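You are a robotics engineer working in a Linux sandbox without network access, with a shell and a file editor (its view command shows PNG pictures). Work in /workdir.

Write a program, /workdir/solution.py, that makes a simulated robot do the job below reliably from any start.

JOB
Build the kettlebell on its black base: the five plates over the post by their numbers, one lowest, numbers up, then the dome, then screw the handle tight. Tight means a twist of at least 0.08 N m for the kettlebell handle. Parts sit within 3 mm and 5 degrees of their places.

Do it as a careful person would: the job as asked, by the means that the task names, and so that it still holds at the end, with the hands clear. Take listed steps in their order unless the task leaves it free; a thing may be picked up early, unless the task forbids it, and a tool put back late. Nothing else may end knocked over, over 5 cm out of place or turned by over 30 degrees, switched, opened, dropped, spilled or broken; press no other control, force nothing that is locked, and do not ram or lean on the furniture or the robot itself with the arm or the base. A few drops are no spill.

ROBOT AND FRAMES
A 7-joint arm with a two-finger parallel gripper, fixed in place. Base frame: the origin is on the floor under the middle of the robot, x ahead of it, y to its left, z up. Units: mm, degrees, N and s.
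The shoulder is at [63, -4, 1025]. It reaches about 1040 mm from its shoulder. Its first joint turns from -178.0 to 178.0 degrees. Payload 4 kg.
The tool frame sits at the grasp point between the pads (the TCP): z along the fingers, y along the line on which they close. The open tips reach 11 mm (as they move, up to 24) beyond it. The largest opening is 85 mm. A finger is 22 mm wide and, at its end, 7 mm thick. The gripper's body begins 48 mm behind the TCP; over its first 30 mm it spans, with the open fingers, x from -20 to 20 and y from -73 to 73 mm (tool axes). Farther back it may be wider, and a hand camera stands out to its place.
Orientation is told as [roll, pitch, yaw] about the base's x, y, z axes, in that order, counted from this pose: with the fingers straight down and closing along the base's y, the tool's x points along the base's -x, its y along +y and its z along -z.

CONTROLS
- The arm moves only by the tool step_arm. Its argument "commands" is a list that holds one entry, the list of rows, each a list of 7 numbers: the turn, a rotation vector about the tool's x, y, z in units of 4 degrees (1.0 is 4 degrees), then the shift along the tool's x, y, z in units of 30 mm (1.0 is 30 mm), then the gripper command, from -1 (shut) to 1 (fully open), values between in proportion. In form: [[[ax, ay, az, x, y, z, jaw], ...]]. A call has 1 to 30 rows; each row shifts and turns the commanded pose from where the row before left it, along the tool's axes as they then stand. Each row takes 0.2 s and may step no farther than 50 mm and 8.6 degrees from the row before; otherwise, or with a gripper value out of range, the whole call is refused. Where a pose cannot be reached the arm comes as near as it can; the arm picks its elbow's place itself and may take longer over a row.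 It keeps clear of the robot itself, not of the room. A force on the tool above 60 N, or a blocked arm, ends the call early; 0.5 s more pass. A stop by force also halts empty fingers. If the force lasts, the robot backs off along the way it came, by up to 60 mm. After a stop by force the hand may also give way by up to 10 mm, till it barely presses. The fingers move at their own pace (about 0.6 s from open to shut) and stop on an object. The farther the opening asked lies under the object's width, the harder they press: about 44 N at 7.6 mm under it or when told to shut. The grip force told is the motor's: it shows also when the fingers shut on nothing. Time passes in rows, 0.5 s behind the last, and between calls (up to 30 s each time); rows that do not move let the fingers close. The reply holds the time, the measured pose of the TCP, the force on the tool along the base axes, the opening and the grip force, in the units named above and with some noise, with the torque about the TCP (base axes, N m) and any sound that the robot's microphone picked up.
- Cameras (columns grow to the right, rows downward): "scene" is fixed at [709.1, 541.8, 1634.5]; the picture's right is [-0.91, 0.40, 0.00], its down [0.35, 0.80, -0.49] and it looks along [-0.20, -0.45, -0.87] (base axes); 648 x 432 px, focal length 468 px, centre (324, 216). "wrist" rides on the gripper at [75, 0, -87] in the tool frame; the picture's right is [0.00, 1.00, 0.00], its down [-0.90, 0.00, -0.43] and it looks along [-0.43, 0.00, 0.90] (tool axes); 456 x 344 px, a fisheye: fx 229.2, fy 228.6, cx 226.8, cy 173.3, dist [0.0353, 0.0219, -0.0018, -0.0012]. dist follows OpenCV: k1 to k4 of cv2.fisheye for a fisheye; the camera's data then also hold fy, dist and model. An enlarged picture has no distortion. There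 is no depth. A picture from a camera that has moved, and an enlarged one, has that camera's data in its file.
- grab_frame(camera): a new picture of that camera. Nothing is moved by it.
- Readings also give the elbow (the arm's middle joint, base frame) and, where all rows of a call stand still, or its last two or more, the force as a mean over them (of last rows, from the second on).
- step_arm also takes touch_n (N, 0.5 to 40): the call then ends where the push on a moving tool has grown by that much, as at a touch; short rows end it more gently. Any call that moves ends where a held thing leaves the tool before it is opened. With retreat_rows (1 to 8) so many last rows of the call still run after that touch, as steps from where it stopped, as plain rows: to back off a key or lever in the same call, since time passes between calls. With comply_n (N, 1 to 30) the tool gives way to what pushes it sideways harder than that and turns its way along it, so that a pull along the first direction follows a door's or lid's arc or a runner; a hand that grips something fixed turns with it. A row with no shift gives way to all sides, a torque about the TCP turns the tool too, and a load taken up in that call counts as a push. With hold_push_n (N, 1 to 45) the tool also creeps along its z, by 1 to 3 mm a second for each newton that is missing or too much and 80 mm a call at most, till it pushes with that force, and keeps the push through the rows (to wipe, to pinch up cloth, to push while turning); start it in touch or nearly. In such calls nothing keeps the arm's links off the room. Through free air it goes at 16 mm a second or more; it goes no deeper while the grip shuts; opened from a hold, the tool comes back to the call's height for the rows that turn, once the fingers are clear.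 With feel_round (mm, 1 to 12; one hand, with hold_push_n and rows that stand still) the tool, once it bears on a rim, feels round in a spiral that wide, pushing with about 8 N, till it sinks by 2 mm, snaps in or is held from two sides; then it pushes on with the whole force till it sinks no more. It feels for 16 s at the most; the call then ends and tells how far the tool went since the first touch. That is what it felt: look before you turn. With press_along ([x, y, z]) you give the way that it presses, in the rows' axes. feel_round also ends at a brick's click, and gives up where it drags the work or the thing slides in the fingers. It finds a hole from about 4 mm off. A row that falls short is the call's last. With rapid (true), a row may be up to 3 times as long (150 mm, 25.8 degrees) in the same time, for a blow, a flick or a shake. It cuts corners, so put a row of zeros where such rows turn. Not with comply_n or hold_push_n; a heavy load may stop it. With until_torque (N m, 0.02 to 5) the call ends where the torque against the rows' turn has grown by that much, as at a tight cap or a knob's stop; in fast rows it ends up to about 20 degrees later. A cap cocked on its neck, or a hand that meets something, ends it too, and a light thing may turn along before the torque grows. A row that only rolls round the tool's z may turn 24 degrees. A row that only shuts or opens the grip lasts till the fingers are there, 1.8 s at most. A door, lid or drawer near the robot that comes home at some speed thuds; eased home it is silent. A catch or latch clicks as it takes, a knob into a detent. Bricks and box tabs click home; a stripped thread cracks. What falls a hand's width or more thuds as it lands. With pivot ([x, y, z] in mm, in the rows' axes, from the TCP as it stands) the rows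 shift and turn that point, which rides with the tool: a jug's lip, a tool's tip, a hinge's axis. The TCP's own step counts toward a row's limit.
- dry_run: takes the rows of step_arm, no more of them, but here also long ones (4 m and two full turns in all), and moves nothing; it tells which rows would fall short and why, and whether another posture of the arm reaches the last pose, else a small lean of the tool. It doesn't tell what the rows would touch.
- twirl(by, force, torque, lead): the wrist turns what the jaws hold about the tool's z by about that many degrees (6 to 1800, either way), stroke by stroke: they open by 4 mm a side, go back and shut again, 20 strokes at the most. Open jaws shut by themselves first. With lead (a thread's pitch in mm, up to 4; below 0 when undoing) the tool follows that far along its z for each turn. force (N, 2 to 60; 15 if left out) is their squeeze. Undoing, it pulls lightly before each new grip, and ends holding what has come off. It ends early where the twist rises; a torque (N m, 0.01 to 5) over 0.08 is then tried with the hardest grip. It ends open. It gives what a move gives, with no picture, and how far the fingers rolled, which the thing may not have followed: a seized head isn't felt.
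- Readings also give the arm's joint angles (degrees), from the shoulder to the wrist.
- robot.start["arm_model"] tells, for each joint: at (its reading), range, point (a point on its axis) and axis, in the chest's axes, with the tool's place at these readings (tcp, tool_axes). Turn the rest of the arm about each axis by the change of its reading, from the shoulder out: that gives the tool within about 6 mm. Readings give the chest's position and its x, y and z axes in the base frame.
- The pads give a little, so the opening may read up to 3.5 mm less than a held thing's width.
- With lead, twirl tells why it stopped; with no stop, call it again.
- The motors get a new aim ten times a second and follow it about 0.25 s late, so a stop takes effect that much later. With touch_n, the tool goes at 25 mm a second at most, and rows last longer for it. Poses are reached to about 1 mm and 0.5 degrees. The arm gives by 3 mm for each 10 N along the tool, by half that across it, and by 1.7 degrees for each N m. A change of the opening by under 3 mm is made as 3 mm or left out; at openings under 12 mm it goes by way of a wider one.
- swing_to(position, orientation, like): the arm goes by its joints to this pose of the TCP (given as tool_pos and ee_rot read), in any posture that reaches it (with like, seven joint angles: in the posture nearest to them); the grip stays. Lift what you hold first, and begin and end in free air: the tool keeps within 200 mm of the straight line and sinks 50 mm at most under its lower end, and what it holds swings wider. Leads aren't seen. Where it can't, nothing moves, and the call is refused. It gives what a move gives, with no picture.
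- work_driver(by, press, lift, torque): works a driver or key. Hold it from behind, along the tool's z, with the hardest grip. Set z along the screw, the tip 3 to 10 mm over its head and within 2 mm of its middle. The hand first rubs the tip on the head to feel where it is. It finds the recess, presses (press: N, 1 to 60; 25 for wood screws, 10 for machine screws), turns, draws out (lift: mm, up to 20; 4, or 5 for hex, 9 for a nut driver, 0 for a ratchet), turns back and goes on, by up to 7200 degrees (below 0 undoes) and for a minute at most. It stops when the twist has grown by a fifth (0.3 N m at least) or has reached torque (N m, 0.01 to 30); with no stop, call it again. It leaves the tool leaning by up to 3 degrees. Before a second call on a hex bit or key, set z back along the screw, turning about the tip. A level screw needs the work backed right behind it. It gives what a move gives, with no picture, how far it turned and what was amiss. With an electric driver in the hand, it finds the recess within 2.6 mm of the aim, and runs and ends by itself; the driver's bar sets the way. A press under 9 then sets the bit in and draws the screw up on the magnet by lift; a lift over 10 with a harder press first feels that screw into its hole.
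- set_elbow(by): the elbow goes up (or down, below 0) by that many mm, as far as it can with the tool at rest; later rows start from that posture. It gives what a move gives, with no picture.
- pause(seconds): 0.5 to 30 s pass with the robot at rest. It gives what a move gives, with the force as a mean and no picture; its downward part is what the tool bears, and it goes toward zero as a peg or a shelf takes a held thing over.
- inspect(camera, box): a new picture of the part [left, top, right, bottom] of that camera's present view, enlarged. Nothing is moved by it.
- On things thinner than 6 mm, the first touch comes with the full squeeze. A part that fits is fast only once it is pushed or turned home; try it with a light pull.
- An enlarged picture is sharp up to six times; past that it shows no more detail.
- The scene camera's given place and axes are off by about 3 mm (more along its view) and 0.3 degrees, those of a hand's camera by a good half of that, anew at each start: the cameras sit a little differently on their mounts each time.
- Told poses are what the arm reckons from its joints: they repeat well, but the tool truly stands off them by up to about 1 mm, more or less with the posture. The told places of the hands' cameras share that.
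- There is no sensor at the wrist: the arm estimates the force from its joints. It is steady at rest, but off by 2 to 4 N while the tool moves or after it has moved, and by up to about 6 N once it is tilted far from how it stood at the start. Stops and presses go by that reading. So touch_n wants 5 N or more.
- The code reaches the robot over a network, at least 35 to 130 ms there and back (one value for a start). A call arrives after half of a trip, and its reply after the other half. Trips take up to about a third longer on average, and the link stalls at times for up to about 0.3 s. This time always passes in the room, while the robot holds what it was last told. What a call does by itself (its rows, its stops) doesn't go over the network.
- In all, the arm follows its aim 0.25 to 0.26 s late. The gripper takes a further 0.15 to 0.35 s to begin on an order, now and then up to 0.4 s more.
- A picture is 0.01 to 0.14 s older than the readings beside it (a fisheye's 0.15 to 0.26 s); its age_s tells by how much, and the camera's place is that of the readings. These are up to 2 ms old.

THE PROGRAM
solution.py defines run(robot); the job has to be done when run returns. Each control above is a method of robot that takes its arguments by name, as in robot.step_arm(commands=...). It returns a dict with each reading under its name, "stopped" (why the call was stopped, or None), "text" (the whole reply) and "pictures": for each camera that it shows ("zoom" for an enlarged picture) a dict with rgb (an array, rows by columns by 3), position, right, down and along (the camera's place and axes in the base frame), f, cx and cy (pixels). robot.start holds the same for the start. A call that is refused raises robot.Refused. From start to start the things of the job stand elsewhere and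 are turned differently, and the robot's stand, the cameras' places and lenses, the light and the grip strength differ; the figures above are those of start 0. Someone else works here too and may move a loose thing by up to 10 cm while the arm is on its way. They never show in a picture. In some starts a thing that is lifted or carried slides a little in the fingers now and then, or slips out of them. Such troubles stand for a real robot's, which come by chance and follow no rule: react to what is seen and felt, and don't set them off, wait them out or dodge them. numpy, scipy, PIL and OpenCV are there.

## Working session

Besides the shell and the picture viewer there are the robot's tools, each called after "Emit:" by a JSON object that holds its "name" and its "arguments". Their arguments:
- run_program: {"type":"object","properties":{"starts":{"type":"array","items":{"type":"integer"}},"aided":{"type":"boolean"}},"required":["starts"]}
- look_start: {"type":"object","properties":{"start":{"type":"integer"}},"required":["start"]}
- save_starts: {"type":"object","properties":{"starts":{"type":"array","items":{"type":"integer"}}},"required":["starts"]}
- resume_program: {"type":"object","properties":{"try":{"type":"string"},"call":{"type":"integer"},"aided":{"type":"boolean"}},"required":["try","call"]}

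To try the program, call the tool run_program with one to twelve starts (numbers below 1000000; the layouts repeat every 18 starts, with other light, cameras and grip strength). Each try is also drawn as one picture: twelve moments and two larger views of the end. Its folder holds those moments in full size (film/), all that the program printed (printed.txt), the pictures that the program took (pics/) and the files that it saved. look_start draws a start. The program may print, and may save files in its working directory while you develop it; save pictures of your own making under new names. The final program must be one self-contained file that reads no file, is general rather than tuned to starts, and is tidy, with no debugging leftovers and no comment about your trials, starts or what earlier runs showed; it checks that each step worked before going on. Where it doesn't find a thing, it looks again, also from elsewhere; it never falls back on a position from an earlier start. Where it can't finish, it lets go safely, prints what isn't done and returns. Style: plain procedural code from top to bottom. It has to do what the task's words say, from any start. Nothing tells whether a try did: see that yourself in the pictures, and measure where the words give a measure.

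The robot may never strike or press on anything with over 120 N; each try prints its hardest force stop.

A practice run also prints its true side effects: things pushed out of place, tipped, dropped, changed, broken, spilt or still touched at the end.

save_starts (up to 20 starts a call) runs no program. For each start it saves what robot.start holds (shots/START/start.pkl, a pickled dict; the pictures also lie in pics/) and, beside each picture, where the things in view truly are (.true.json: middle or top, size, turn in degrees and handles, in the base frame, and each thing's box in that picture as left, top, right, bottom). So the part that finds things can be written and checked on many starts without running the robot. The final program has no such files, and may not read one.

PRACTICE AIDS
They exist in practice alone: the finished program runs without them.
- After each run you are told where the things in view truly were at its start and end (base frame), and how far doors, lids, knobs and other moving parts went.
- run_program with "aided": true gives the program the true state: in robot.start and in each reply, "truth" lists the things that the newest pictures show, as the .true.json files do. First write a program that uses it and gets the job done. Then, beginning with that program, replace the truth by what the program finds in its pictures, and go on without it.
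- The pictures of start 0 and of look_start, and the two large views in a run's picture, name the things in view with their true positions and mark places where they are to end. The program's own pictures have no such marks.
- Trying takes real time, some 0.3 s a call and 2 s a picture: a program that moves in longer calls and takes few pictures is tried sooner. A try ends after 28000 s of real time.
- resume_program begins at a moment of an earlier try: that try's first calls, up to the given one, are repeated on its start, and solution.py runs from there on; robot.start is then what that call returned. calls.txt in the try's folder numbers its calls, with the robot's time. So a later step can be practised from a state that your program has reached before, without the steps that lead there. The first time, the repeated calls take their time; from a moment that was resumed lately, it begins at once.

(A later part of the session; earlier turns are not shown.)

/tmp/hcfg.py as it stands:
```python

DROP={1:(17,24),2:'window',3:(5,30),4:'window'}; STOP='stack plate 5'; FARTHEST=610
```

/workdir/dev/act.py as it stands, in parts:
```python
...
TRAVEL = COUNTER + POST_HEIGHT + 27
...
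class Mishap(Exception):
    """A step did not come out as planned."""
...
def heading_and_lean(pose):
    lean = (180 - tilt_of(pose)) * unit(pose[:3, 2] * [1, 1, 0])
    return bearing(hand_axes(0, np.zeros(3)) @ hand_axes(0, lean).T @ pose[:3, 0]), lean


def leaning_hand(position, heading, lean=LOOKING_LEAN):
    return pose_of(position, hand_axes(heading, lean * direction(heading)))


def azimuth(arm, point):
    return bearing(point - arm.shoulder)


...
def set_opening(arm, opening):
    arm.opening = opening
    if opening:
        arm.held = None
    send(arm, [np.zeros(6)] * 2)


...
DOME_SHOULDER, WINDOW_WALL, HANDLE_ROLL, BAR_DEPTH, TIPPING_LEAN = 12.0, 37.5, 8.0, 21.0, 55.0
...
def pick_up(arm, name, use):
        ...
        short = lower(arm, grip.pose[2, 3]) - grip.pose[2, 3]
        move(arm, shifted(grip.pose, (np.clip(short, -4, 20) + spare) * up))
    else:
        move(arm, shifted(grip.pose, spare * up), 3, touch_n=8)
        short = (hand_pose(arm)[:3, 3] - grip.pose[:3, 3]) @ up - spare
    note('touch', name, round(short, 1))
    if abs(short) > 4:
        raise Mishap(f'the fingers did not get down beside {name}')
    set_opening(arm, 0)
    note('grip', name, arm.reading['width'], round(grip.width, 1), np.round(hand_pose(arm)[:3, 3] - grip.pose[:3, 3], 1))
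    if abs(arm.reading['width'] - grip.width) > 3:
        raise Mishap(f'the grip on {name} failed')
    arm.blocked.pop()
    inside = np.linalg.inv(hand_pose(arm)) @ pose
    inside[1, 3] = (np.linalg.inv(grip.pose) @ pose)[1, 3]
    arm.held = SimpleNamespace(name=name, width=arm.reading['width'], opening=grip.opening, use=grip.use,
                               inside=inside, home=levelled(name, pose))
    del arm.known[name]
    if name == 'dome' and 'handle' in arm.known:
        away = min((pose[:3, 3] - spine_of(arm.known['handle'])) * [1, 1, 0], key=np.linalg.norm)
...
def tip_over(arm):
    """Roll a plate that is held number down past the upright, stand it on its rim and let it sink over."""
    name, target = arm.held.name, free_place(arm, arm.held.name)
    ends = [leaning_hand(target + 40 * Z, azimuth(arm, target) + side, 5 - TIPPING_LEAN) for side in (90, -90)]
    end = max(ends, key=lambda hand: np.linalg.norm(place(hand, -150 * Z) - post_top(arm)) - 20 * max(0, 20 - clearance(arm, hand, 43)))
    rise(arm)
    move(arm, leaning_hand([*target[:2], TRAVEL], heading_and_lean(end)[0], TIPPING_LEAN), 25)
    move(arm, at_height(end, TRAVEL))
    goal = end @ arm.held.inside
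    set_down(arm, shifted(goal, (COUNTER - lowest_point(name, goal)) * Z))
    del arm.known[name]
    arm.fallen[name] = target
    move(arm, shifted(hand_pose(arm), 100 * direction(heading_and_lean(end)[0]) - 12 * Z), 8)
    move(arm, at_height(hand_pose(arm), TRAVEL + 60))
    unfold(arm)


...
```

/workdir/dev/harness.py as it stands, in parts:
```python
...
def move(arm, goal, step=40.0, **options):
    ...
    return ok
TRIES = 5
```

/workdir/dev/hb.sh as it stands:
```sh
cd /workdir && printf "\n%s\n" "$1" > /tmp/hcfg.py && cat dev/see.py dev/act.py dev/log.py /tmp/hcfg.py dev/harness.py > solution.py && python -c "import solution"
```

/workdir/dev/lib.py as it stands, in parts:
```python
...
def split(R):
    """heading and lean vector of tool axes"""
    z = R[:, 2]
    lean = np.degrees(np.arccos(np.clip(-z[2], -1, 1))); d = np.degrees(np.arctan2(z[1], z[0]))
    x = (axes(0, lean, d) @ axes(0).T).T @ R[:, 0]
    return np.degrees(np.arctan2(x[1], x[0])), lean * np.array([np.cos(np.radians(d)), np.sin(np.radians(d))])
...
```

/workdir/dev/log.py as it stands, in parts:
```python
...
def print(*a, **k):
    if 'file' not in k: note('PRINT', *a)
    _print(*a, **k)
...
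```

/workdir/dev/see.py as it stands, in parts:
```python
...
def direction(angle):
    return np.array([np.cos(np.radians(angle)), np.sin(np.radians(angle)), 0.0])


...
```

```bash
cd /workdir && grep -h "DROP\|FAILED\|fetch\|choice.*\(tip\|shift\)" runs/018*/notes.txt | cut -c1-130; echo; sed -n '/DROP/,$p' runs/018_start72/notes.txt | cut -c1-140
```

```text
 45.0 #7 fetch 0.0 [-0.6, 0.0, 0.3]
 70.2 #12 DROP 1 d 18 ([-76.0, -70.0, 5.0], 'tilt', 180, 'yaw', -12.0)
 82.0 #15 choice 1 14 tip 85 7.3
126.1 #19 choice 1 14 tip 70 6.5
160.8 #23 choice 1 14 tip 77 6.1
193.7 #27 choice 1 14 tip 68 6.1
291.4 #34 FAILED stack plate 1
 45.0 #7 fetch 11.6 [0.4, -0.4, -9.8]
 67.3 #10 DROP 1 d 19 ([-87.0, -58.0, 5.0], 'tilt', 180, 'yaw', -6.0)
 79.4 #13 choice 1 14 tip 120 5.9
214.8 #26 DROP 2 d 30 ([-4.0, 31.0, 37.0], 'tilt', 0, 'yaw', 99.0)
243.5 #32 choice 2 18 shift 8 11.7
328.3 #39 DROP 3 d 30 ([-2.0, -26.0, 47.0], 'tilt', 0, 'yaw', 100.0)
356.9 #45 choice 3 17 shift 9 9.8
432.1 #52 DROP 4 d 30 ([-5.0, 29.0, 57.0], 'tilt', 0, 'yaw', -82.0)
459.1 #58 choice 4 16 shift 7 10.1
 45.8 #7 fetch 11.5 [1.4, 0.7, -7.9]
 73.0 #10 DROP 1 d 21 ([-118.0, -17.0, 5.0], 'tilt', 180, 'yaw', -81.0)
 83.1 #13 choice 1 10 shift 2 8.4
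112.2 #15 choice 1 14 tip 51 7.9
212.5 #24 DROP 2 d 30 ([5.0, -30.0, 37.0], 'tilt', 0, 'yaw', -83.0)
242.8 #30 choice 2 19 shift 8 9.8
326.6 #37 DROP 3 d 8 ([1.0, -4.0, 111.0], 'tilt', 47, 'yaw', -76.0)
425.1 #50 DROP 4 d 30 ([-4.0, 30.0, 57.0], 'tilt', 0, 'yaw', 97.0)
452.8 #56 choice 4 16 shift 7 9.3
 49.6 #9 fetch 11.2 [0.5, 1.3, -6.3]
 78.6 #12 DROP 1 d 19 ([-76.0, -52.0, 17.0], 'tilt', 166, 'yaw', -36.0)
105.5 #17 choice 1 4 tip 151 9.5
209.2 #26 DROP 2 d 30 ([-9.0, 30.0, 37.0], 'tilt', 0, 'yaw', -77.0)
239.2 #32 choice 2 18 shift 8 11.8
333.1 #39 DROP 3 d 26 ([-81.0, -72.0, 11.0], 'tilt', 6, 'yaw', -76.0)
395.4 #47 DROP 4 d 30 ([-7.0, 29.0, 57.0], 'tilt', 0, 'yaw', -76.0)
424.1 #53 choice 4 16 shift 7 9.5
 86.9 #13 DROP 1 d 24 ([-19.0, -22.0, 72.0], 'tilt', 67, 'yaw', -44.0)
115.1 #18 choice 1 5 shift 18 28.3
234.7 #33 DROP 2 d 30 ([10.0, -30.0, 37.0], 'tilt', 0, 'yaw', -70.0)
263.7 #39 choice 2 19 shift 8 11.7
303.7 #46 choice 2 19 shift 0 9.3
389.1 #55 DROP 3 d 14 ([-10.0, -27.0, 47.0], 'tilt', 0, 'yaw', -103.0)
418.0 #61 choice 3 6 shift 27 7.9
455.8 #68 choice 3 17 shift 17 11.0
538.1 #75 DROP 4 d 30 ([-10.0, 28.0, 57.0], 'tilt', 0, 'yaw', 110.0)
567.9 #81 choice 4 16 shift 8 9.5
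 50.3 #9 fetch 11.1 [-0.1, -0.3, -8.4]
 78.6 #12 DROP 1 d 22 ([72.0, -39.0, 18.0], 'tilt', 14, 'yaw', -77.0)
156.1 #22 DROP 2 d 30 ([9.0, -28.0, 37.0], 'tilt', 0, 'yaw', -71.0)
184.7 #28 choice 2 19 shift 7 11.3
339.0 #44 DROP 4 d 30 ([-8.0, 29.0, 57.0], 'tilt', 0, 'yaw', -70.0)
366.8 #50 choice 4 16 shift 7 8.5
403.0 #57 choice 4 16 shift 7 9.3

 70.2 #12 DROP 1 d 18 ([-76.0, -70.0, 5.0], 'tilt', 180, 'yaw', -12.0)
 70.2 #12 PRINT stack plate 1: dropped
 77.2 #14 search 1 0.81 [639.  52. 766.]
 82.0 #15 look 1 25 0.95 (array([639.6,  51.9, 765.6]), 3)
 82.0 #15 choice 1 14 tip 85 7.3
 85.8 #16 free 1 0.92 [639.7  52.  764.4] 0.8
 85.8 #16 close 1 0.92 [639.7  51.9 765. ]
 93.9 #16 touch 1 -0.3
 95.8 #16 grip 1 33.9 34.0 [-0.1  0.2  0.1]
112.6 #16 PRINT stack plate 1: the part slipped out of the fingers
122.0 #18 search 1 0.85 [528.  66. 766.]
126.1 #19 look 1 25 0.92 (array([528. ,  66. , 765.3]), 4)
126.1 #19 choice 1 14 tip 70 6.5
129.9 #20 free 1 0.92 [528.3  66.  763.5] 1.6
129.9 #20 close 1 0.93 [528.2  65.9 764.6]
137.4 #20 touch 1 -0.2
138.8 #20 grip 1 33.9 34.0 [0.3 0.4 0.4]
140.3 #20 PRINT stack plate 1: the part slipped out of the fingers
156.5 #22 search 1 0.86 [526.  66. 766.]
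160.8 #23 look 1 25 0.92 (array([525.3,  66.1, 765.2]), 4)
160.8 #23 choice 1 14 tip 77 6.1
164.6 #24 free 1 0.92 [526.   66.3 763.4] 1.6
164.6 #24 close 1 0.92 [526.   66.1 764.7]
173.1 #24 touch 1 -0.1
174.5 #24 grip 1 33.9 34.0 [0.6 0.4 0.6]
178.8 #24 PRINT stack plate 1: the part slipped out of the fingers
189.5 #26 search 1 0.87 [510.  52. 766.]
193.7 #27 look 1 25 0.93 (array([510.1,  52.3, 765.2]), 4)
193.7 #27 choice 1 14 tip 68 6.1
197.6 #28 free 1 0.94 [510.7  52.6 764.4] 1.2
197.6 #28 close 1 0.95 [510.6  52.6 765.2]
202.9 #28 touch 1 -0.6
204.3 #28 grip 1 33.9 34.0 [-0.1  0.1  0.1]
223.9 #28 set down 1 -1.3
239.2 #30 search 1 0.57 [540. -88. 765.]
239.2 #32 lead 1 [533. -81. 777.] True 0.91 (array([537.8, -87.7, 765.2]), 6)
261.6 #33 look 1 25 0.93 (array([536.4, -86.1, 770.2]), 4)
261.6 #33 choice 1 10 stack 84 12.8
271.8 #34 free 1 0.95 [536.6 -85.9 770. ] 3.6
271.8 #34 close 1 0.95 [536.6 -85.9 770. ]
276.9 #34 touch 1 -0.3
278.4 #34 grip 1 33.9 34.0 [0.5 0.  0.5]
279.7 #34 PRINT stack plate 1: the part slipped out of the fingers
291.4 #34 FAILED stack plate 1
291.4 #34 PRINT Not done: stack plate 1, stack plate 2, stack plate 3, stack plate 4, stack plate 5, put on the dome, start the handle on it
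```

```bash
cd /workdir && awk '$1>30 && $1<47' runs/018_start72/moves.txt | cut -c1-230; for s in 72 77 74 76; do echo $s; grep -A9 "choice 1 .* tip" runs/018_start$s/notes.txt | tail -6 | cut -c1-120; done; awk '$1>204 && $1<235' runs/018_start72/moves.txt | cut -c1-260
```

```text
33.0 step_arm 17 {} [527.9, -11.9, 920.1] [-0.1, 32.0, 178.5] F [-1.5, 2.9, -1.3] T [-0.4, -0.26, -0.16] w 85.1 0.0 [-9.8, 15.8, -9.7, 126.5, 25.0, 6.4, -24.3] None  []
35.3 step_arm 6 {} [664.5, 38.8, 928.2] [0.0, 31.7, -176.2] F [-0.6, -0.2, 0.8] T [0.17, 0.19, -0.07] w 85.1 0.0 [-8.0, 30.1, -16.6, 100.7, 25.4, 20.0, -22.0] None  []
37.1 step_arm 2 {} [668.7, 42.0, 906.4] [0.5, 32.0, -175.9] F [0.4, 1.8, 1.3] T [-0.2, 0.25, -0.22] w 29.4 0.0 [-4.6, 32.0, -12.7, 101.9, 27.2, 16.2, -24.5] None  []
38.7 step_arm 5 {'touch_n': 12} [668.2, 41.3, 886.2] [-0.3, 32.3, -176.3] F [-2.0, 0.6, 1.3] T [-0.09, -0.1, -0.01] w 29.4 0.0 [-3.9, 33.8, -10.9, 103.5, 27.8, 12.0, -25.3] None  []
40.1 step_arm 2 {} [668.2, 41.2, 886.5] [-0.3, 32.3, -176.3] F [-2.0, 0.6, 1.4] T [-0.1, -0.09, -0.02] w 0.0 20.6 [-3.9, 33.7, -10.9, 103.5, 27.8, 12.1, -25.3] None  []
41.6 step_arm 4 {} [669.7, 41.7, 897.1] [0.0, 31.9, -176.2] F [-1.7, 0.9, -0.6] T [-0.03, -0.06, -0.04] w 0.0 20.5 [-4.8, 33.1, -12.5, 102.1, 27.1, 14.9, -24.4] None  []
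43.6 step_arm 7 {} [643.8, 39.7, 895.9] [0.0, 31.9, -176.1] F [-0.3, -1.1, -0.4] T [0.17, 0.15, 0.21] w 0.0 20.1 [-4.1, 30.5, -11.0, 107.3, 27.4, 12.0, -25.3] None  []
45.0 step_arm 4 {} [643.6, 39.3, 886.1] [0.0, 31.9, -176.1] F [-0.6, 0.0, 0.3] T [0.01, 0.2, 0.06] w 0.0 20.4 [-3.0, 31.4, -9.4, 107.9, 27.8, 10.2, -25.8] None  []
46.6 step_arm 2 {} [643.6, 39.3, 886.1] [0.0, 31.9, -176.1] F [-0.7, 0.0, 0.3] T [0.01, 0.2, 0.07] w 40.0 0.1 [-3.0, 31.4, -9.5, 107.9, 27.8, 10.2, -25.8] None  []
72
204.3 #28 grip 1 33.9 34.0 [-0.1  0.1  0.1]
223.9 #28 set down 1 -1.3
239.2 #30 search 1 0.57 [540. -88. 765.]
239.2 #32 lead 1 [533. -81. 777.] True 0.91 (array([537.8, -87.7, 765.2]), 6)
261.6 #33 look 1 25 0.93 (array([536.4, -86.1, 770.2]), 4)
261.6 #33 choice 1 10 stack 84 12.8
77
114.9 #18 grip 1 34.0 34.0 [0.  0.3 0.4]
135.0 #18 set down 1 1.0
150.1 #20 search 1 0.84 [491. -14. 766.]
155.4 #21 look 1 25 0.92 (array([489.6, -13.9, 764.9]), 4)
155.4 #21 choice 1 10 stack 127 5.8
157.4 #22 free 1 0.97 [489.5 -14.2 765.5] 1.6
74
 92.7 #14 grip 1 34.0 34.0 [-0.4  0.5  0.2]
111.9 #14 set down 1 3.1
126.9 #16 search 1 0.81 [553. -49. 765.]
132.3 #17 look 1 25 0.91 (array([553.2, -49.5, 765.1]), 5)
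132.3 #17 choice 1 10 stack 135 5.5
135.2 #18 free 1 0.63 [553.2 -49.6 765.3] 5.7
76
122.3 #16 grip 1 33.9 34.0 [0.1 0.1 0.8]
139.0 #16 set down 1 3.2
154.0 #18 search 1 0.83 [534. -60. 766.]
159.7 #19 look 1 25 0.88 (array([533.8, -60.1, 765.1]), 4)
159.7 #19 choice 1 10 stack 124 6.0
161.8 #20 free 1 0.96 [534.  -59.9 764.5] 1.3
204.3 step_arm 2 {} [502.4, 46.0, 782.5] [0.3, 55.0, -140.5] F [0.1, 2.3, -0.9] T [0.03, 0.06, 0.01] w 33.9 25.2 [4.8, 63.3, 40.3, 139.6, -118.2, 93.1, 175.2] None  []
206.8 step_arm 9 {} [502.7, 45.9, 912.7] [0.3, 54.9, -140.6] F [-1.2, 0.8, -3.9] T [-0.12, 0.06, -0.18] w 33.9 24.3 [12.4, 36.3, 52.0, 139.8, -101.6, 78.1, 156.4] None ('SLID', [-0.9, -0.5, -5.4], 180) []
213.4 step_arm 30 {} [542.2, -24.6, 913.3] [1.7, 53.2, 87.9] F [-0.9, 0.5, -3.2] T [0.25, -0.13, 0.29] w 33.9 24.1 [59.8, 87.9, 102.9, 85.3, -40.1, 81.2, -65.1] None ('SLID', [-0.3, 1.6, -5.7], 178) []
214.4 step_arm 2 {} [543.2, -26.3, 912.9] [-0.1, 54.8, 85.0] F [-0.3, 0.9, -2.6] T [0.23, 0.03, 0.19] w 33.9 24.6 [59.3, 89.1, 103.3, 84.3, -39.6, 82.0, -67.4] None ('SLID', [0.7, 1.7, -5.6], 179) []
218.2 step_arm 16 {} [540.4, -62.7, 914.9] [0.4, -49.6, 83.8] F [-0.1, 1.7, -5.1] T [-0.29, 0.07, 0.02] w 33.9 24.2 [-6.5, 54.4, 50.2, 84.9, -67.8, 106.6, -27.2] None ('SLID', [0.6, 5.4, 2.9], 75) []
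220.2 step_arm 7 {} [539.4, -61.8, 830.3] [-0.4, -50.2, 85.0] F [-1.6, 1.8, -3.0] T [-0.42, 0.08, -0.26] w 33.9 24.6 [-10.1, 61.0, 42.4, 86.5, -68.9, 98.4, -20.8] None ('SLID', [0.8, 5.4, 3.3], 75) []
221.3 step_arm 2 {} [539.3, -62.8, 830.4] [0.0, -50.3, 84.7] F [-0.5, 2.6, -3.4] T [-0.45, 0.03, -0.19] w 33.9 24.8 [-10.3, 61.1, 42.3, 86.1, -68.7, 98.8, -21.1] None ('SLID', [0.9, 5.4, 3.2], 75) []
223.9 step_arm 15 {'touch_n': 6} [539.6, -63.1, 813.0] [0.1, -50.2, 84.7] F [-1.2, 0.4, -3.1] T [-0.21, 0.02, -0.28] w 33.9 24.5 [-10.1, 63.2, 42.6, 86.0, -70.0, 98.3, -19.8] stopped in row 10: the force on the tool changed by as much as was asked; the command
224.9 step_arm 2 {} [539.3, -62.3, 814.0] [0.0, -50.1, 84.7] F [0.0, 0.8, -3.6] T [-0.32, 0.17, -0.25] w 33.9 24.6 [-10.0, 63.0, 42.6, 86.2, -69.9, 98.2, -19.8] None ('SLID', [0.9, 4.9, 2.7], 74) []
226.4 step_arm 2 {} [539.5, -62.6, 814.1] [0.0, -50.2, 84.7] F [0.9, -0.7, -0.8] T [-0.14, 0.26, -0.28] w 43.5 0.1 [-10.1, 63.0, 42.6, 86.1, -69.9, 98.2, -19.9] None  []
230.0 step_arm 15 {} [530.1, -161.8, 802.0] [0.0, -50.2, 84.8] F [-0.7, 1.0, -0.4] T [0.02, 0.04, -0.01] w 43.5 0.1 [-23.0, 67.5, 39.4, 72.4, -64.7, 102.2, -21.0] None  []
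232.0 step_arm 7 {} [530.1, -161.7, 974.8] [0.0, -50.1, 84.7] F [-1.7, 2.3, 0.4] T [-0.34, -0.29, -0.43] w 43.5 0.1 [-29.6, 49.6, 25.6, 67.2, -52.1, 107.2, -38.6] None  []
233.6 step_arm 5 {} [472.6, -144.2, 1034.7] [0.0, -50.1, 84.7] F [-0.1, 0.4, -1.9] T [0.29, -0.02, -0.13] w 43.5 0.1 [-31.8, 38.6, 22.7, 76.4, -46.0, 107.9, -38.4] None  []
```

```bash
cd /workdir && python - <<'E'
s=open('dev/act.py').read()
s=s.replace("""    ends = [leaning_hand(target + 40 * Z, azimuth(arm, target) + side, 5 - TIPPING_LEAN) for side in (90, -90)]
""","""    ends = [leaning_hand(target + 40 * (Z - direction(heading)), heading, 5 - TIPPING_LEAN)
            for heading in azimuth(arm, target) + np.array([90, -90])]
""")
s=s.replace("""    move(arm, leaning_hand([*target[:2], TRAVEL], heading_and_lean(end)[0], TIPPING_LEAN), 25)
""","""    heading = heading_and_lean(end)[0]
    move(arm, leaning_hand([*end[:2, 3], TRAVEL], heading, TIPPING_LEAN), 25)
""")
s=s.replace("100 * direction(heading_and_lean(end)[0]) - 12 * Z","100 * direction(heading) - 12 * Z")
s=s.replace("""    set_opening(arm, 0)
    for step in (10 * Z""","""    set_opening(arm, 0)
    if arm.reading['width'] < 8:
        raise Mishap('the grip on the post failed')
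    for step in (10 * Z""")
open('dev/act.py','w').write(s)
E
sed -i 's/^TRIES = 5/TRIES = 7/' dev/harness.py; sh dev/hb.sh "DROP={'dome':(3,30),'handle':(3,85)}; STOP='xx'"
```

```text
(no output)
```

Emit:
{"name": "run_program", "arguments": {"starts": [75,79,89,81,82,83], "aided": true}}

```text
start 75: the program ran to its end; ended at 736 s after 415 calls; force stops 0; side effects: kb handle was dropped, not set down; kb yellow was dropped, not set down; picture: runs/019_start75/film.png
truly, at the start (base frame, mm): kettlebell base middle [668.0, 101.0, 816.0], turned -64.0 degrees; red weight plate middle [518.0, -20.0, 765.0], turned 98.0 degrees; orange weight plate middle [498.0, 305.0, 765.0], turned -142.0 degrees; yellow weight plate middle [498.0, -235.0, 765.0], turned -75.0 degrees; green weight plate middle [664.0, 260.0, 765.0], turned -118.0 degrees; blue weight plate middle [460.0, 117.0, 765.0], turned 81.0 degrees; kettlebell dome middle [695.0, -50.0, 773.0], turned -74.0 degrees; kettlebell handle middle [659.0, -238.0, 776.0], turned 160.0 degrees; top left drawer unit drawer middle [639.0, 100.0, 648.0], slid to 0.0 (shut 0.0, open 455.0)
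truly, at the end (base frame, mm): red weight plate middle [668.0, 101.0, 787.0], turned 99.0 degrees; orange weight plate middle [668.0, 101.0, 797.0], turned 99.0 degrees; yellow weight plate middle [667.0, 101.0, 807.0], turned -81.0 degrees; green weight plate middle [667.0, 101.0, 817.0], turned -81.0 degrees; blue weight plate middle [667.0, 101.0, 827.0], turned 99.0 degrees; kettlebell dome middle [667.0, 102.0, 845.0], turned -27.0 degrees; kettlebell handle middle [668.0, 102.0, 911.0], turned 129.0 degrees
truly, parts that move: top left drawer unit drawer slides from 0 (shut) to 455 (open) mm: 0 at the start, 0 to 0 on the way, 0 at the end; second left drawer unit drawer slides from 0 (shut) to 455 (open) mm: 0 at the start, 0 to 0 on the way, 0 at the end; dial turns from 0 (shut) to 355 (open) degrees: 0 at the start, 0 to 0 on the way, 0 at the end; third left drawer unit drawer slides from 0 (shut) to 455 (open) mm: 0 at the start, 0 to 0 on the way, 0 at the end
stack plate 1: the part slipped out of the fingers
stack plate 1: 1 is not under the fingers
stack plate 3: the part slipped out of the fingers
put on the dome: dropped
start the handle on its thread: dropped
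The kettlebell is built.

start 79: the program ran to its end; ended at 838 s after 488 calls; force stops 0; side effects: kb handle was dropped, not set down; kb red was dropped, not set down; picture: runs/019_start79/film.png
truly, at the start (base frame, mm): kettlebell base middle [712.0, 103.0, 816.0], turned 96.0 degrees; red weight plate middle [527.0, -17.0, 765.0], turned 138.0 degrees; orange weight plate middle [545.0, 311.0, 765.0], turned -101.0 degrees; yellow weight plate middle [525.0, -203.0, 765.0], turned -147.0 degrees; green weight plate middle [725.0, 255.0, 765.0], turned 110.0 degrees; blue weight plate middle [543.0, 158.0, 765.0], turned 55.0 degrees; kettlebell dome middle [680.0, -64.0, 773.0], turned -97.0 degrees; kettlebell handle middle [689.0, -176.0, 776.0], turned -12.0 degrees; used paper cup middle [770.0, -480.0, 799.0], turned -70.0 degrees; sponge middle [840.0, -310.0, 776.0]
truly, at the end (base frame, mm): kettlebell base middle [712.0, 102.0, 816.0], turned 95.0 degrees; red weight plate middle [713.0, 102.0, 787.0], turned 98.0 degrees; orange weight plate middle [713.0, 102.0, 797.0], turned -82.0 degrees; yellow weight plate middle [713.0, 102.0, 807.0], turned -81.0 degrees; green weight plate middle [713.0, 103.0, 817.0], turned 98.0 degrees; blue weight plate middle [712.0, 103.0, 827.0], turned 100.0 degrees; kettlebell dome middle [712.0, 102.0, 845.0], turned -46.0 degrees; kettlebell handle middle [712.0, 102.0, 911.0], turned -172.0 degrees
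truly, parts that move: top left drawer unit drawer slides from 0 (shut) to 455 (open) mm: 0 at the start, 0 to 0 on the way, 0 at the end; second left drawer unit drawer slides from 0 (shut) to 455 (open) mm: 0 at the start, 0 to 0 on the way, 0 at the end; third left drawer unit drawer slides from 0 (shut) to 455 (open) mm: 0 at the start, 0 to 0 on the way, 0 at the end
stack plate 1: the part slipped out of the fingers
stack plate 2: the part slipped out of the fingers
stack plate 4: the part slipped out of the fingers
put on the dome: dropped
put on the dome: cannot find [5]
start the handle on its thread: dropped
The kettlebell is built.

start 89: the program ran to its end; ended at 2147 s after 453 calls; force stops 0; side effects: none; picture: runs/019_start89/film.png
truly, at the start (base frame, mm): kettlebell base middle [714.0, 180.0, 816.0], turned -84.0 degrees; red weight plate middle [544.0, 78.0, 765.0], turned -123.0 degrees; orange weight plate middle [565.0, 409.0, 765.0], turned 72.0 degrees; yellow weight plate middle [529.0, -140.0, 765.0], turned -93.0 degrees; green weight plate middle [729.0, 348.0, 765.0], turned -99.0 degrees; blue weight plate middle [552.0, 252.0, 765.0], turned -77.0 degrees; kettlebell dome middle [718.0, 46.0, 773.0], turned -113.0 degrees; kettlebell handle middle [689.0, -129.0, 776.0], turned 117.0 degrees
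truly, at the end (base frame, mm): kettlebell base middle [714.0, 180.0, 816.0], turned -84.0 degrees; red weight plate middle [714.0, 180.0, 787.0], turned -75.0 degrees; orange weight plate middle [714.0, 180.0, 797.0], turned 105.0 degrees; yellow weight plate middle [713.0, 180.0, 807.0], turned -75.0 degrees; green weight plate middle [713.0, 180.0, 817.0], turned -75.0 degrees; blue weight plate middle [714.0, 180.0, 827.0], turned -74.0 degrees; kettlebell dome middle [713.0, 180.0, 845.0], turned -40.0 degrees; kettlebell handle middle [702.0, 164.0, 916.0], turned 15.0 degrees
truly, parts that move: top left drawer unit drawer slides from 0 (shut) to 455 (open) mm: 0 at the start, 0 to 0 on the way, 0 at the end; second left drawer unit drawer slides from 0 (shut) to 455 (open) mm: 0 at the start, 0 to 0 on the way, 0 at the end; third left drawer unit drawer slides from 0 (shut) to 455 (open) mm: 0 at the start, 0 to 0 on the way, 0 at the end; left counter cupboard door turns from 0 (shut) to 108 (open) degrees: 0 at the start, 0 to 0 on the way, 0 at the end
put on the dome: dropped
start the handle on its thread: dropped
start the handle on its thread: cannot find ['handle']
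start the handle on its thread: cannot find ['handle']
start the handle on its thread: handle is no longer where it was
start the handle on its thread: handle is no longer where it was
start the handle on its thread: cannot find ['handle']
start the handle on its thread: cannot find ['handle']
Not done: start the handle on its thread, screw the handle tight, move the hand clear

start 81: the program ran to its end; ended at 353 s after 260 calls; force stops 0; side effects: none; picture: runs/019_start81/film.png
truly, at the start (base frame, mm): kettlebell base middle [624.0, 80.0, 816.0], turned -79.0 degrees; red weight plate middle [553.0, -65.0, 765.0], turned -26.0 degrees; orange weight plate middle [528.0, 308.0, 765.0], turned 18.0 degrees; yellow weight plate middle [481.0, -251.0, 765.0], turned -173.0 degrees; green weight plate middle [692.0, 226.0, 765.0], turned -174.0 degrees; blue weight plate middle [490.0, 85.0, 765.0], turned -84.0 degrees; kettlebell dome middle [746.0, -119.0, 773.0], turned -4.0 degrees; kettlebell handle middle [641.0, -252.0, 776.0], turned -49.0 degrees
truly, at the end (base frame, mm): kettlebell base middle [624.0, 80.0, 816.0], turned -79.0 degrees; red weight plate middle [625.0, 80.0, 787.0], turned -82.0 degrees; orange weight plate middle [624.0, 80.0, 797.0], turned -83.0 degrees; yellow weight plate middle [624.0, 80.0, 807.0], turned -82.0 degrees; green weight plate middle [624.0, 80.0, 817.0], turned 98.0 degrees; blue weight plate middle [624.0, 80.0, 827.0], turned -81.0 degrees; kettlebell dome middle [672.0, 24.0, 806.0], turned 34.0 degrees; kettlebell handle middle [641.0, -252.0, 776.0], turned -49.0 degrees
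truly, parts that move: top left drawer unit drawer slides from 0 (shut) to 455 (open) mm: 0 at the start, 0 to 0 on the way, 0 at the end; second left drawer unit drawer slides from 0 (shut) to 455 (open) mm: 0 at the start, 0 to 0 on the way, 0 at the end; dial turns from 0 (shut) to 355 (open) degrees: 0 at the start, 0 to 0 on the way, 0 at the end; third left drawer unit drawer slides from 0 (shut) to 455 (open) mm: 0 at the start, 0 to 0 on the way, 0 at the end; left counter cupboard door turns from 0 (shut) to 108 (open) degrees: 0 at the start, 0 to 0 on the way, 0 at the end
put on the dome: dropped
put on the dome: cannot find ['dome']
put on the dome: cannot find ['dome']
put on the dome: cannot find ['dome']
put on the dome: cannot find ['dome']
put on the dome: cannot find ['dome']
put on the dome: cannot find ['dome']
Not done: put on the dome, start the handle on its thread, screw the handle tight, move the hand clear

start 82: the program ran to its end; ended at 383 s after 248 calls; force stops 0; side effects: none; picture: runs/019_start82/film.png
truly, at the start (base frame, mm): kettlebell base middle [681.0, 183.0, 816.0], turned -153.0 degrees; red weight plate middle [511.0, 75.0, 765.0], turned -96.0 degrees; orange weight plate middle [528.0, 395.0, 765.0], turned 36.0 degrees; yellow weight plate middle [505.0, -154.0, 765.0], turned 139.0 degrees; green weight plate middle [694.0, 343.0, 765.0], turned -83.0 degrees; blue weight plate middle [484.0, 224.0, 765.0], turned -91.0 degrees; kettlebell dome middle [650.0, 27.0, 773.0], turned 157.0 degrees; kettlebell handle middle [742.0, -112.0, 813.0], turned 0.0 degrees
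truly, at the end (base frame, mm): kettlebell base middle [681.0, 183.0, 816.0], turned -153.0 degrees; red weight plate middle [680.0, 183.0, 787.0], turned -74.0 degrees; orange weight plate middle [681.0, 184.0, 797.0], turned -74.0 degrees; yellow weight plate middle [680.0, 183.0, 807.0], turned 106.0 degrees; green weight plate middle [680.0, 183.0, 817.0], turned -73.0 degrees; blue weight plate middle [681.0, 183.0, 827.0], turned -74.0 degrees; kettlebell dome middle [656.0, 0.0, 773.0], turned -171.0 degrees; kettlebell handle middle [742.0, -112.0, 813.0], turned 0.0 degrees; sponge middle [790.0, -210.0, 776.0]; tea towel middle [871.0, 213.0, 763.0], its own corners [[757.0, 46.0, 761.0], [761.0, 47.0, 763.0], [760.0, 54.0, 764.0], [760.0, 59.0, 766.0]], 26% lying open; tea tin middle [902.0, 72.0, 1216.0], turned -80.0 degrees; used paper cup middle [720.0, -380.0, 799.0], turned -70.0 degrees; lid middle [902.0, 72.0, 1267.0], turned -80.0 degrees
truly, parts that move: top left drawer unit drawer slides from 0 (shut) to 455 (open) mm: 0 at the start, 0 to 0 on the way, 0 at the end; second left drawer unit drawer slides from 0 (shut) to 455 (open) mm: 0 at the start, 0 to 0 on the way, 0 at the end; third left drawer unit drawer slides from 0 (shut) to 455 (open) mm: 0 at the start, 0 to 0 on the way, 0 at the end; left counter cupboard door turns from 0 (shut) to 108 (open) degrees: 0 at the start, 0 to 0 on the way, 0 at the end
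stack plate 4: the part slipped out of the fingers
put on the dome: dropped
put on the dome: the grip on dome failed
put on the dome: the grip on dome failed
put on the dome: the grip on dome failed
put on the dome: the grip on dome failed
put on the dome: the grip on dome failed
put on the dome: the grip on dome failed
Not done: put on the dome, start the handle on its thread, screw the handle tight, move the hand clear

start 83: the program ran to its end; ended at 324 s after 203 calls; force stops 0; side effects: none; picture: runs/019_start83/film.png
truly, at the start (base frame, mm): kettlebell base middle [616.0, 135.0, 816.0], turned -101.0 degrees; red weight plate middle [449.0, 54.0, 765.0], turned 32.0 degrees; orange weight plate middle [441.0, 325.0, 765.0], turned -97.0 degrees; yellow weight plate middle [465.0, -151.0, 765.0], turned -139.0 degrees; green weight plate middle [645.0, 322.0, 765.0], turned 5.0 degrees; blue weight plate middle [434.0, 196.0, 765.0], turned -92.0 degrees; kettlebell dome middle [635.0, -4.0, 773.0], turned -88.0 degrees; kettlebell handle middle [647.0, -133.0, 776.0], turned 2.0 degrees; sponge middle [740.0, -260.0, 776.0]; top left drawer unit drawer middle [589.0, 150.0, 648.0], slid to 0.0 (shut 0.0, open 455.0); tea towel middle [821.0, 163.0, 763.0], its own corners [[707.0, -4.0, 761.0], [711.0, -3.0, 763.0], [710.0, 4.0, 764.0], [710.0, 9.0, 766.0]], 26% lying open; used paper cup middle [670.0, -430.0, 799.0], turned -70.0 degrees
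truly, at the end (base frame, mm): kettlebell base middle [616.0, 135.0, 816.0], turned -101.0 degrees; red weight plate middle [616.0, 134.0, 787.0], turned 105.0 degrees; orange weight plate middle [617.0, 135.0, 797.0], turned -77.0 degrees; yellow weight plate middle [617.0, 134.0, 807.0], turned -76.0 degrees; green weight plate middle [617.0, 134.0, 817.0], turned -76.0 degrees; blue weight plate middle [617.0, 134.0, 827.0], turned -76.0 degrees; kettlebell dome middle [675.0, -45.0, 773.0], turned 111.0 degrees; kettlebell handle middle [653.0, -176.0, 776.0], turned -24.0 degrees; sponge middle [740.0, -260.0, 776.0]; tea towel middle [821.0, 163.0, 763.0], its own corners [[707.0, -4.0, 761.0], [711.0, -3.0, 763.0], [710.0, 4.0, 764.0], [710.0, 9.0, 766.0]], 26% lying open; top left drawer unit drawer middle [589.0, 150.0, 648.0], slid to 0.0 (shut 0.0, open 455.0); used paper cup middle [670.0, -430.0, 799.0], turned -70.0 degrees; used paper cup middle [800.0, -450.0, 799.0], turned -120.0 degrees
truly, parts that move: top left drawer unit drawer slides from 0 (shut) to 455 (open) mm: 0 at the start, 0 to 0 on the way, 0 at the end; second left drawer unit drawer slides from 0 (shut) to 455 (open) mm: 0 at the start, 0 to 0 on the way, 0 at the end; third left drawer unit drawer slides from 0 (shut) to 455 (open) mm: 0 at the start, 0 to 0 on the way, 0 at the end; spray bottle trigger turns from 0 (shut) to 20 (open) degrees: -0 at the start, -0 to -0 on the way, -0 at the end
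put on the dome: dropped
put on the dome: the grip on dome failed
put on the dome: the grip on dome failed
put on the dome: the grip on dome failed
put on the dome: the grip on dome failed
put on the dome: the grip on dome failed
put on the dome: the grip on dome failed
Not done: put on the dome, start the handle on its thread, screw the handle tight, move the hand clear
```

```bash
cd /workdir && grep -n -B3 -A8 "PRINT stack plate 3" runs/019_start75/notes.txt | cut -c1-150; t=$(grep "PRINT stack plate 3" runs/019_start75/notes.txt | awk '{print $1}'); awk -v t=$t '$1>t-12 && $1<t+6' runs/019_start75/moves.txt | cut -c1-420 | sed 's/\[[-0-9., ]*\] None/None/'; echo; grep -n -B3 -A8 "PRINT stack plate 1" runs/019_start79/notes.txt | cut -c1-150; t=$(grep "PRINT stack plate 1" runs/019_start79/notes.txt | awk '{print $1}'); awk -v t=$t '$1>t-12 && $1<t+6' runs/019_start79/moves.txt | cut -c1-420| sed 's/\[[-0-9., ]*\] None/None/'
```

```text
60-156.3 #25 close 3 0.94 [ 497.4 -233.1  764. ]
61-163.4 #25 touch 3 -0.1
62-165.4 #25 grip 3 34.1 34.0 [-0.2 -1.2  1.2]
63:170.6 #25 PRINT stack plate 3: the part slipped out of the fingers
64-175.6 #27 search 3 0.72 [606.  -1. 765.]
65-179.8 #28 look 3 25 0.95 (array([606.9,  -0.8, 765. ]), 2)
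66-179.8 #28 choice 3 10 stack 29 7.4
67-181.8 #29 free 3 0.92 [607.1  -1.1 763.9] 0.8
68-181.8 #29 close 3 0.93 [607.   -1.2 764.2]
69-189.9 #29 touch 3 -0.0
70-191.3 #29 grip 3 34.1 34.0 [0.5 0.  0.9]
71-197.6 #30 held 3 0.93 [-2.2 -1.2  3.2] [-0.  -0.8 -0.1]
158.7 step_arm 2 {} [492.3, -234.2, 801.7] [0.2, 32.1, -164.9] F [0.6, 0.4, 0.1] T [0.1, 0.08, -0.03] w 43.7 0.0 None  []
159.7 step_arm 2 {} [492.8, -234.8, 802.7] [-0.1, 31.7, -164.6] F [0.3, -0.2, -0.1] T [0.07, 0.02, -0.08] w 43.7 0.0 None  []
162.4 step_arm 12 {'touch_n': 6} [493.0, -234.3, 784.3] [-0.1, 31.7, -164.6] F [0.0, -0.2, 1.0] T [0.2, 0.03, 0.06] w 43.7 0.2 [-68.2, 47.2, -33.2, 116.5, -35.1, 7.4, 97.2] stopped in row 11: the force on the tool changed by as much as was asked; the commanded pose now lies on the row's line, as far along as the tool got  []
163.4 step_arm 2 {} [492.3, -234.4, 784.7] [-0.1, 32.1, -164.9] F [0.2, -0.6, 0.0] T [0.28, -0.08, 0.03] w 43.7 0.2 None  []
165.4 step_arm 2 {} [492.5, -235.5, 785.5] [0.1, 32.2, -164.9] F [-0.6, -2.4, 2.4] T [0.13, -0.07, -0.06] w 34.1 24.8 None  []
167.8 step_arm 9 {} [492.5, -234.9, 918.8] [0.1, 32.1, -164.8] F [0.3, -0.5, -5.7] T [0.06, 0.11, -0.12] w 34.1 24.4 None ('SLID', [0.3, -0.5, -4.3], 0) []
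170.6 step_arm 15 {} [623.6, 22.9, 919.3] [-0.1, 32.3, -169.3] F [0.8, -0.1, 0.1] T [0.11, -0.01, -0.11] w 16.1 3.0 [-2.5, 25.5, -1.5, 110.0, -24.9, 14.1, 34.7] stopped in row 11: the held thing left the tool; the commanded pose is now the measured one ('SLID', [-20.9, -25.9, -132.9], 0) []
172.0 step_arm 2 {} [623.7, 23.1, 919.5] [-0.2, 32.4, -169.3] F [1.2, 0.2, 0.1] T [0.09, 0.0, -0.13] w 28.1 0.0 None  []
173.0 step_arm 2 {} [623.4, 22.6, 949.8] [-0.2, 32.4, -169.3] F [0.0, -0.5, 0.7] T [0.28, -0.03, -0.03] w 28.1 0.1 None  []
175.6 step_arm 10 {} [387.8, 50.3, 1128.8] [-0.2, 32.9, -180.0] F [0.1, -0.5, -0.7] T [0.25, -0.09, -0.06] w 28.1 0.0 None  []

22- 43.7 #12 close 1 0.95 [526.7 -18.5 764.5]
23- 48.5 #12 touch 1 -0.7
24- 50.1 #12 grip 1 34.0 34.0 [-0.5 -0.3  0.1]
25: 54.6 #12 PRINT stack plate 1: the part slipped out of the fingers
26- 60.7 #14 search 1 0.46 [649.  58. 765.]
27- 60.7 #16 lead 1 [639.  57. 777.] True 0.83 (array([640.5,  56.6, 774. ]), 15)
28- 83.8 #17 look 1 25 0.84 (array([639.3,  55.6, 776.8]), 14)
29- 83.8 #17 choice 1 10 stack 2 16.2
30- 87.2 #18 free 1 0.87 [639.3  55.6 777. ] 14.2
31- 87.2 #18 close 1 0.87 [639.3  55.6 777. ]
32- 93.0 #18 touch 1 0.5
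33- 94.9 #18 grip 1 34.0 34.0 [-0.3 -0.1  0.9]
43.7 step_arm 5 {} [522.8, -21.7, 816.5] [0.1, 31.9, -131.4] F [0.6, -0.1, 1.2] T [0.01, -0.11, 0.02] w 43.2 0.0 None  []
44.8 step_arm 2 {} [523.7, -22.4, 803.0] [0.1, 31.9, -131.4] F [0.7, 0.1, -0.8] T [0.01, -0.17, 0.07] w 43.2 0.0 None  []
47.6 step_arm 12 {'touch_n': 6} [523.7, -21.2, 784.2] [0.0, 31.9, -131.4] F [0.9, -0.8, 1.4] T [0.09, -0.04, 0.11] w 43.2 0.4 [-54.0, 53.2, -47.8, 117.8, 33.2, 11.2, 40.6] stopped in row 10: the force on the tool changed by as much as was asked; the commanded pose now lies on the row's line, as far along as the tool got  []
48.5 step_arm 2 {} [523.3, -23.1, 784.5] [0.1, 31.9, -131.9] F [2.1, -1.5, 0.5] T [0.31, 0.02, 0.13] w 43.2 0.1 None  []
50.1 step_arm 2 {} [523.0, -22.4, 785.0] [-0.1, 31.8, -131.8] F [-0.4, -0.2, 2.4] T [0.22, -0.05, 0.16] w 34.0 20.5 None  []
52.5 step_arm 9 {} [522.7, -23.2, 918.8] [-0.1, 31.9, -131.8] F [-0.1, -0.9, -4.2] T [-0.01, -0.2, 0.0] w 34.0 20.8 None ('SLID', [0.7, 0.1, 0.6], 0) []
54.6 step_arm 10 {} [689.8, 87.7, 917.9] [0.0, 31.4, -167.4] F [0.2, -1.4, -0.2] T [0.14, 0.0, 0.17] w 0.0 17.3 [-6.7, 34.8, -19.9, 94.9, 22.4, 21.7, -12.7] stopped in row 8: the held thing left the tool; the commanded pose is now the measured one ('SLID', [-55.9, -31.8, -120.4], 14) ['heard: thud']
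56.0 step_arm 2 {} [689.6, 87.4, 917.8] [0.0, 31.5, -167.3] F [1.3, -1.5, -0.5] T [0.3, 0.04, 0.25] w 12.1 0.1 None  []
57.0 step_arm 2 {} [689.6, 87.5, 919.9] [0.0, 31.5, -167.3] F [1.5, -1.1, -0.6] T [0.14, 0.0, 0.14] w 12.1 0.0 None  []
57.9 step_arm 2 {} [689.6, 87.7, 950.1] [0.0, 31.5, -167.3] F [2.4, -0.1, 0.2] T [0.07, 0.17, 0.03] w 12.1 0.0 None  []
```

```bash
cd /workdir && cat > dev/slips.py <<'E'
import sys,glob,re
for pat in sys.argv[1:]:
  for r in sorted(glob.glob('/workdir/runs/'+pat)):
    try: N=open(r+'/notes.txt').read().split('\n'); M=open(r+'/moves.txt').read().split('\n')
    except: continue
    built=any('is built' in l for l in N)
    g=None
    for l in N:
        if re.search(r'#\d+ grip ',l): g=l
        if 'slipped out' in l:
            t=float(l.split()[0]); i=[k for k,m in enumerate(M) if m and abs(float(m.split()[0])-t)<0.06][0]; m=M[i]
            pos=re.search(r'\} (\[[^\]]*\])',m).group(1); w=re.search(r' w ([\d.]+ [\d.]+)',m).group(1)
            sl=re.search(r"\('SLID'.*",m); pv=re.search(r"\('SLID', (\[[^\]]*\])",M[i-1]); row=re.search(r'stopped in row (\d+)',m)
            print(r.split('/')[-1],'B' if built else '-',g.split()[3],'dt %.1f'%(t-float(g.split()[0])),pos,'w',w,'row',row and row.group(1),'/',m.split()[2],sl and sl.group(0)[8:],'prev',pv and pv.group(1))
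E
python dev/slips.py '016*' '019*' '018*' | cut -c1-200; ls runs/019_start75 | grep -v pkl; cat runs/019_start75/calls.txt | sed -n 1,3p
```

```text
016_start56 B 4 dt 3.9 [694.2, 219.3, 919.2] w 0.0 27.4 row 5 / 13  [3.0, 25.5, -132.6], 0) ['heard: thud'] prev [1.7, -2.0, 0.6]
016_start56 B 4 dt 4.0 [699.1, 219.9, 920.3] w 0.0 28.4 row 6 / 11  [11.2, 39.8, -133.6], 0) ['heard: thud'] prev [1.6, -1.5, 0.6]
016_start56 B handle dt 3.2 [656.9, -150.2, 814.0] w 0.0 28.3 row 6 / 13  [40.3, -3.5, -26.3], 98) [] prev [1.2, -2.1, 0.3]
016_start62 - 4 dt 6.6 [628.6, 158.6, 919.2] w 0.0 19.2 row 19 / 22  [1.2, 89.3, -129.4], 4) [] prev [-0.6, -1.4, 0.4]
016_start66 B 2 dt 2.3 [439.2, 354.2, 918.9] w 23.7 0.1 row 9 / 9  [1.6, -0.2, -130.4], 2) ['heard: thud'] prev None
016_start66 B 3 dt 1.8 [449.1, -95.6, 900.3] w 0.0 22.9 row 7 / 9  [-0.6, 1.2, -113.8], 0) [] prev None
016_start68 B 1 dt 1.6 [538.1, -63.8, 876.1] w 0.0 22.6 row 6 / 9  [1.5, -1.1, -89.9], 0) [] prev None
016_start69 - 1 dt 2.3 [524.6, 63.7, 919.1] w 0.0 26.4 row 9 / 9  [-41.3, -17.8, -112.9], 10) [] prev None
016_start69 - 1 dt 1.3 [473.1, 31.9, 852.6] w 15.6 2.6 row 5 / 9  [-1.5, 1.8, -67.0], 0) [] prev None
016_start69 - 2 dt 1.3 [479.8, 349.1, 852.5] w 0.0 26.7 row 5 / 9  [1.1, -0.9, -66.6], 0) [] prev None
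016_start69 - 3 dt 1.4 [498.9, -103.7, 867.1] w 0.0 23.1 row 5 / 9  [0.7, 0.5, -81.2], 0) [] prev None
016_start69 - 4 dt 4.2 [680.7, 163.0, 918.1] w 24.2 1.0 row 8 / 8  [-9.1, 24.6, -80.3], 0) [] prev [0.8, -0.4, -0.1]
019_start75 B 1 dt 1.7 [512.7, -19.5, 875.8] w 0.0 20.7 row 6 / 9  [-2.9, 3.8, -89.6], 0) [] prev None
019_start75 B 3 dt 5.2 [623.6, 22.9, 919.3] w 16.1 3.0 row 11 / 15  [-20.9, -25.9, -132.9], 0) [] prev [0.3, -0.5, -4.3]
019_start79 B 1 dt 4.5 [689.8, 87.7, 917.9] w 0.0 17.3 row 8 / 10  [-55.9, -31.8, -120.4], 14) ['heard: thud'] prev [0.7, 0.1, 0.6]
019_start79 B 2 dt 1.5 [539.6, 309.3, 866.5] w 20.4 2.5 row 5 / 9  [-0.8, -1.4, -80.4], 0) [] prev None
019_start79 B 4 dt 2.2 [719.4, 250.3, 913.7] w 0.0 17.1 row 8 / 9  [-0.3, 2.9, -128.0], 0) ['heard: thud'] prev None
019_start82 - 4 dt 1.4 [690.1, 340.4, 851.5] w 0.0 20.5 row 5 / 9  [-2.7, -0.9, -65.7], 0) [] prev None
018_start72 - 1 dt 16.8 [539.2, -62.4, 832.4] w 15.7 2.8 row 6 / 7  [-13.1, 108.1, -55.0], 173) [] prev [0.1, -0.2, 0.4]
018_start72 - 1 dt 1.5 [522.2, 58.2, 857.0] w 0.0 19.0 row 5 / 9  [-2.8, -0.8, -74.4], 180) [] prev None
018_start72 - 1 dt 4.3 [522.7, 43.8, 918.2] w 0.0 20.1 row 6 / 30  [-13.6, 3.1, -133.6], 180) ['heard: thud'] prev [-0.9, -0.8, -3.2]
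018_start72 - 1 dt 1.3 [537.7, -79.5, 859.9] w 0.0 20.0 row 5 / 9  [-2.3, -0.3, -69.5], 6) [] prev None
018_start78 - 1 dt 1.7 [468.8, 30.2, 876.1] w 0.0 30.4 row 6 / 9  [-1.0, -1.8, -90.7], 0) [] prev None
018_start78 - 1 dt 1.4 [555.9, 146.8, 905.6] w 0.0 19.2 row 5 / 8  [-2.6, 5.2, -62.4], 71) [] prev None
018_start78 - 2 dt 1.3 [455.5, 370.7, 852.6] w 0.0 14.5 row 5 / 9  [-0.4, -1.0, -67.0], 0) [] prev None
018_start78 - 2 dt 1.9 [601.3, 111.2, 920.7] w 0.0 30.8 row 8 / 8  [-13.7, 1.9, -102.1], 0) [] prev None
018_start78 - 2 dt 7.7 [438.3, -25.3, 810.9] w 0.0 30.8 row 7 / 8  [2.1, -0.4, -25.7], 0) [] prev [1.6, -2.5, -0.3]
018_start78 - 3 dt 1.7 [559.7, 114.8, 922.6] w 0.0 30.2 row 7 / 7  [11.4, -9.4, -96.4], 0) [] prev None
018_start80 - 3 dt 5.2 [561.0, 27.7, 920.0] w 0.0 35.2 row 13 / 21  [-1.3, -25.7, -132.9], 0) ['heard: thud'] prev [-0.0, -0.3, 0.6]
018_start80 - 4 dt 1.7 [595.9, 264.7, 924.1] w 0.0 34.9 row 7 / 7  [2.0, 1.2, -88.3], 0) [] prev None
calls.txt
film
film.png
moves.txt
notes.txt
pics
printed.txt
solution.py
1 1.4 s step_arm
2 9.8 s swing_to
3 10.8 s step_arm
```

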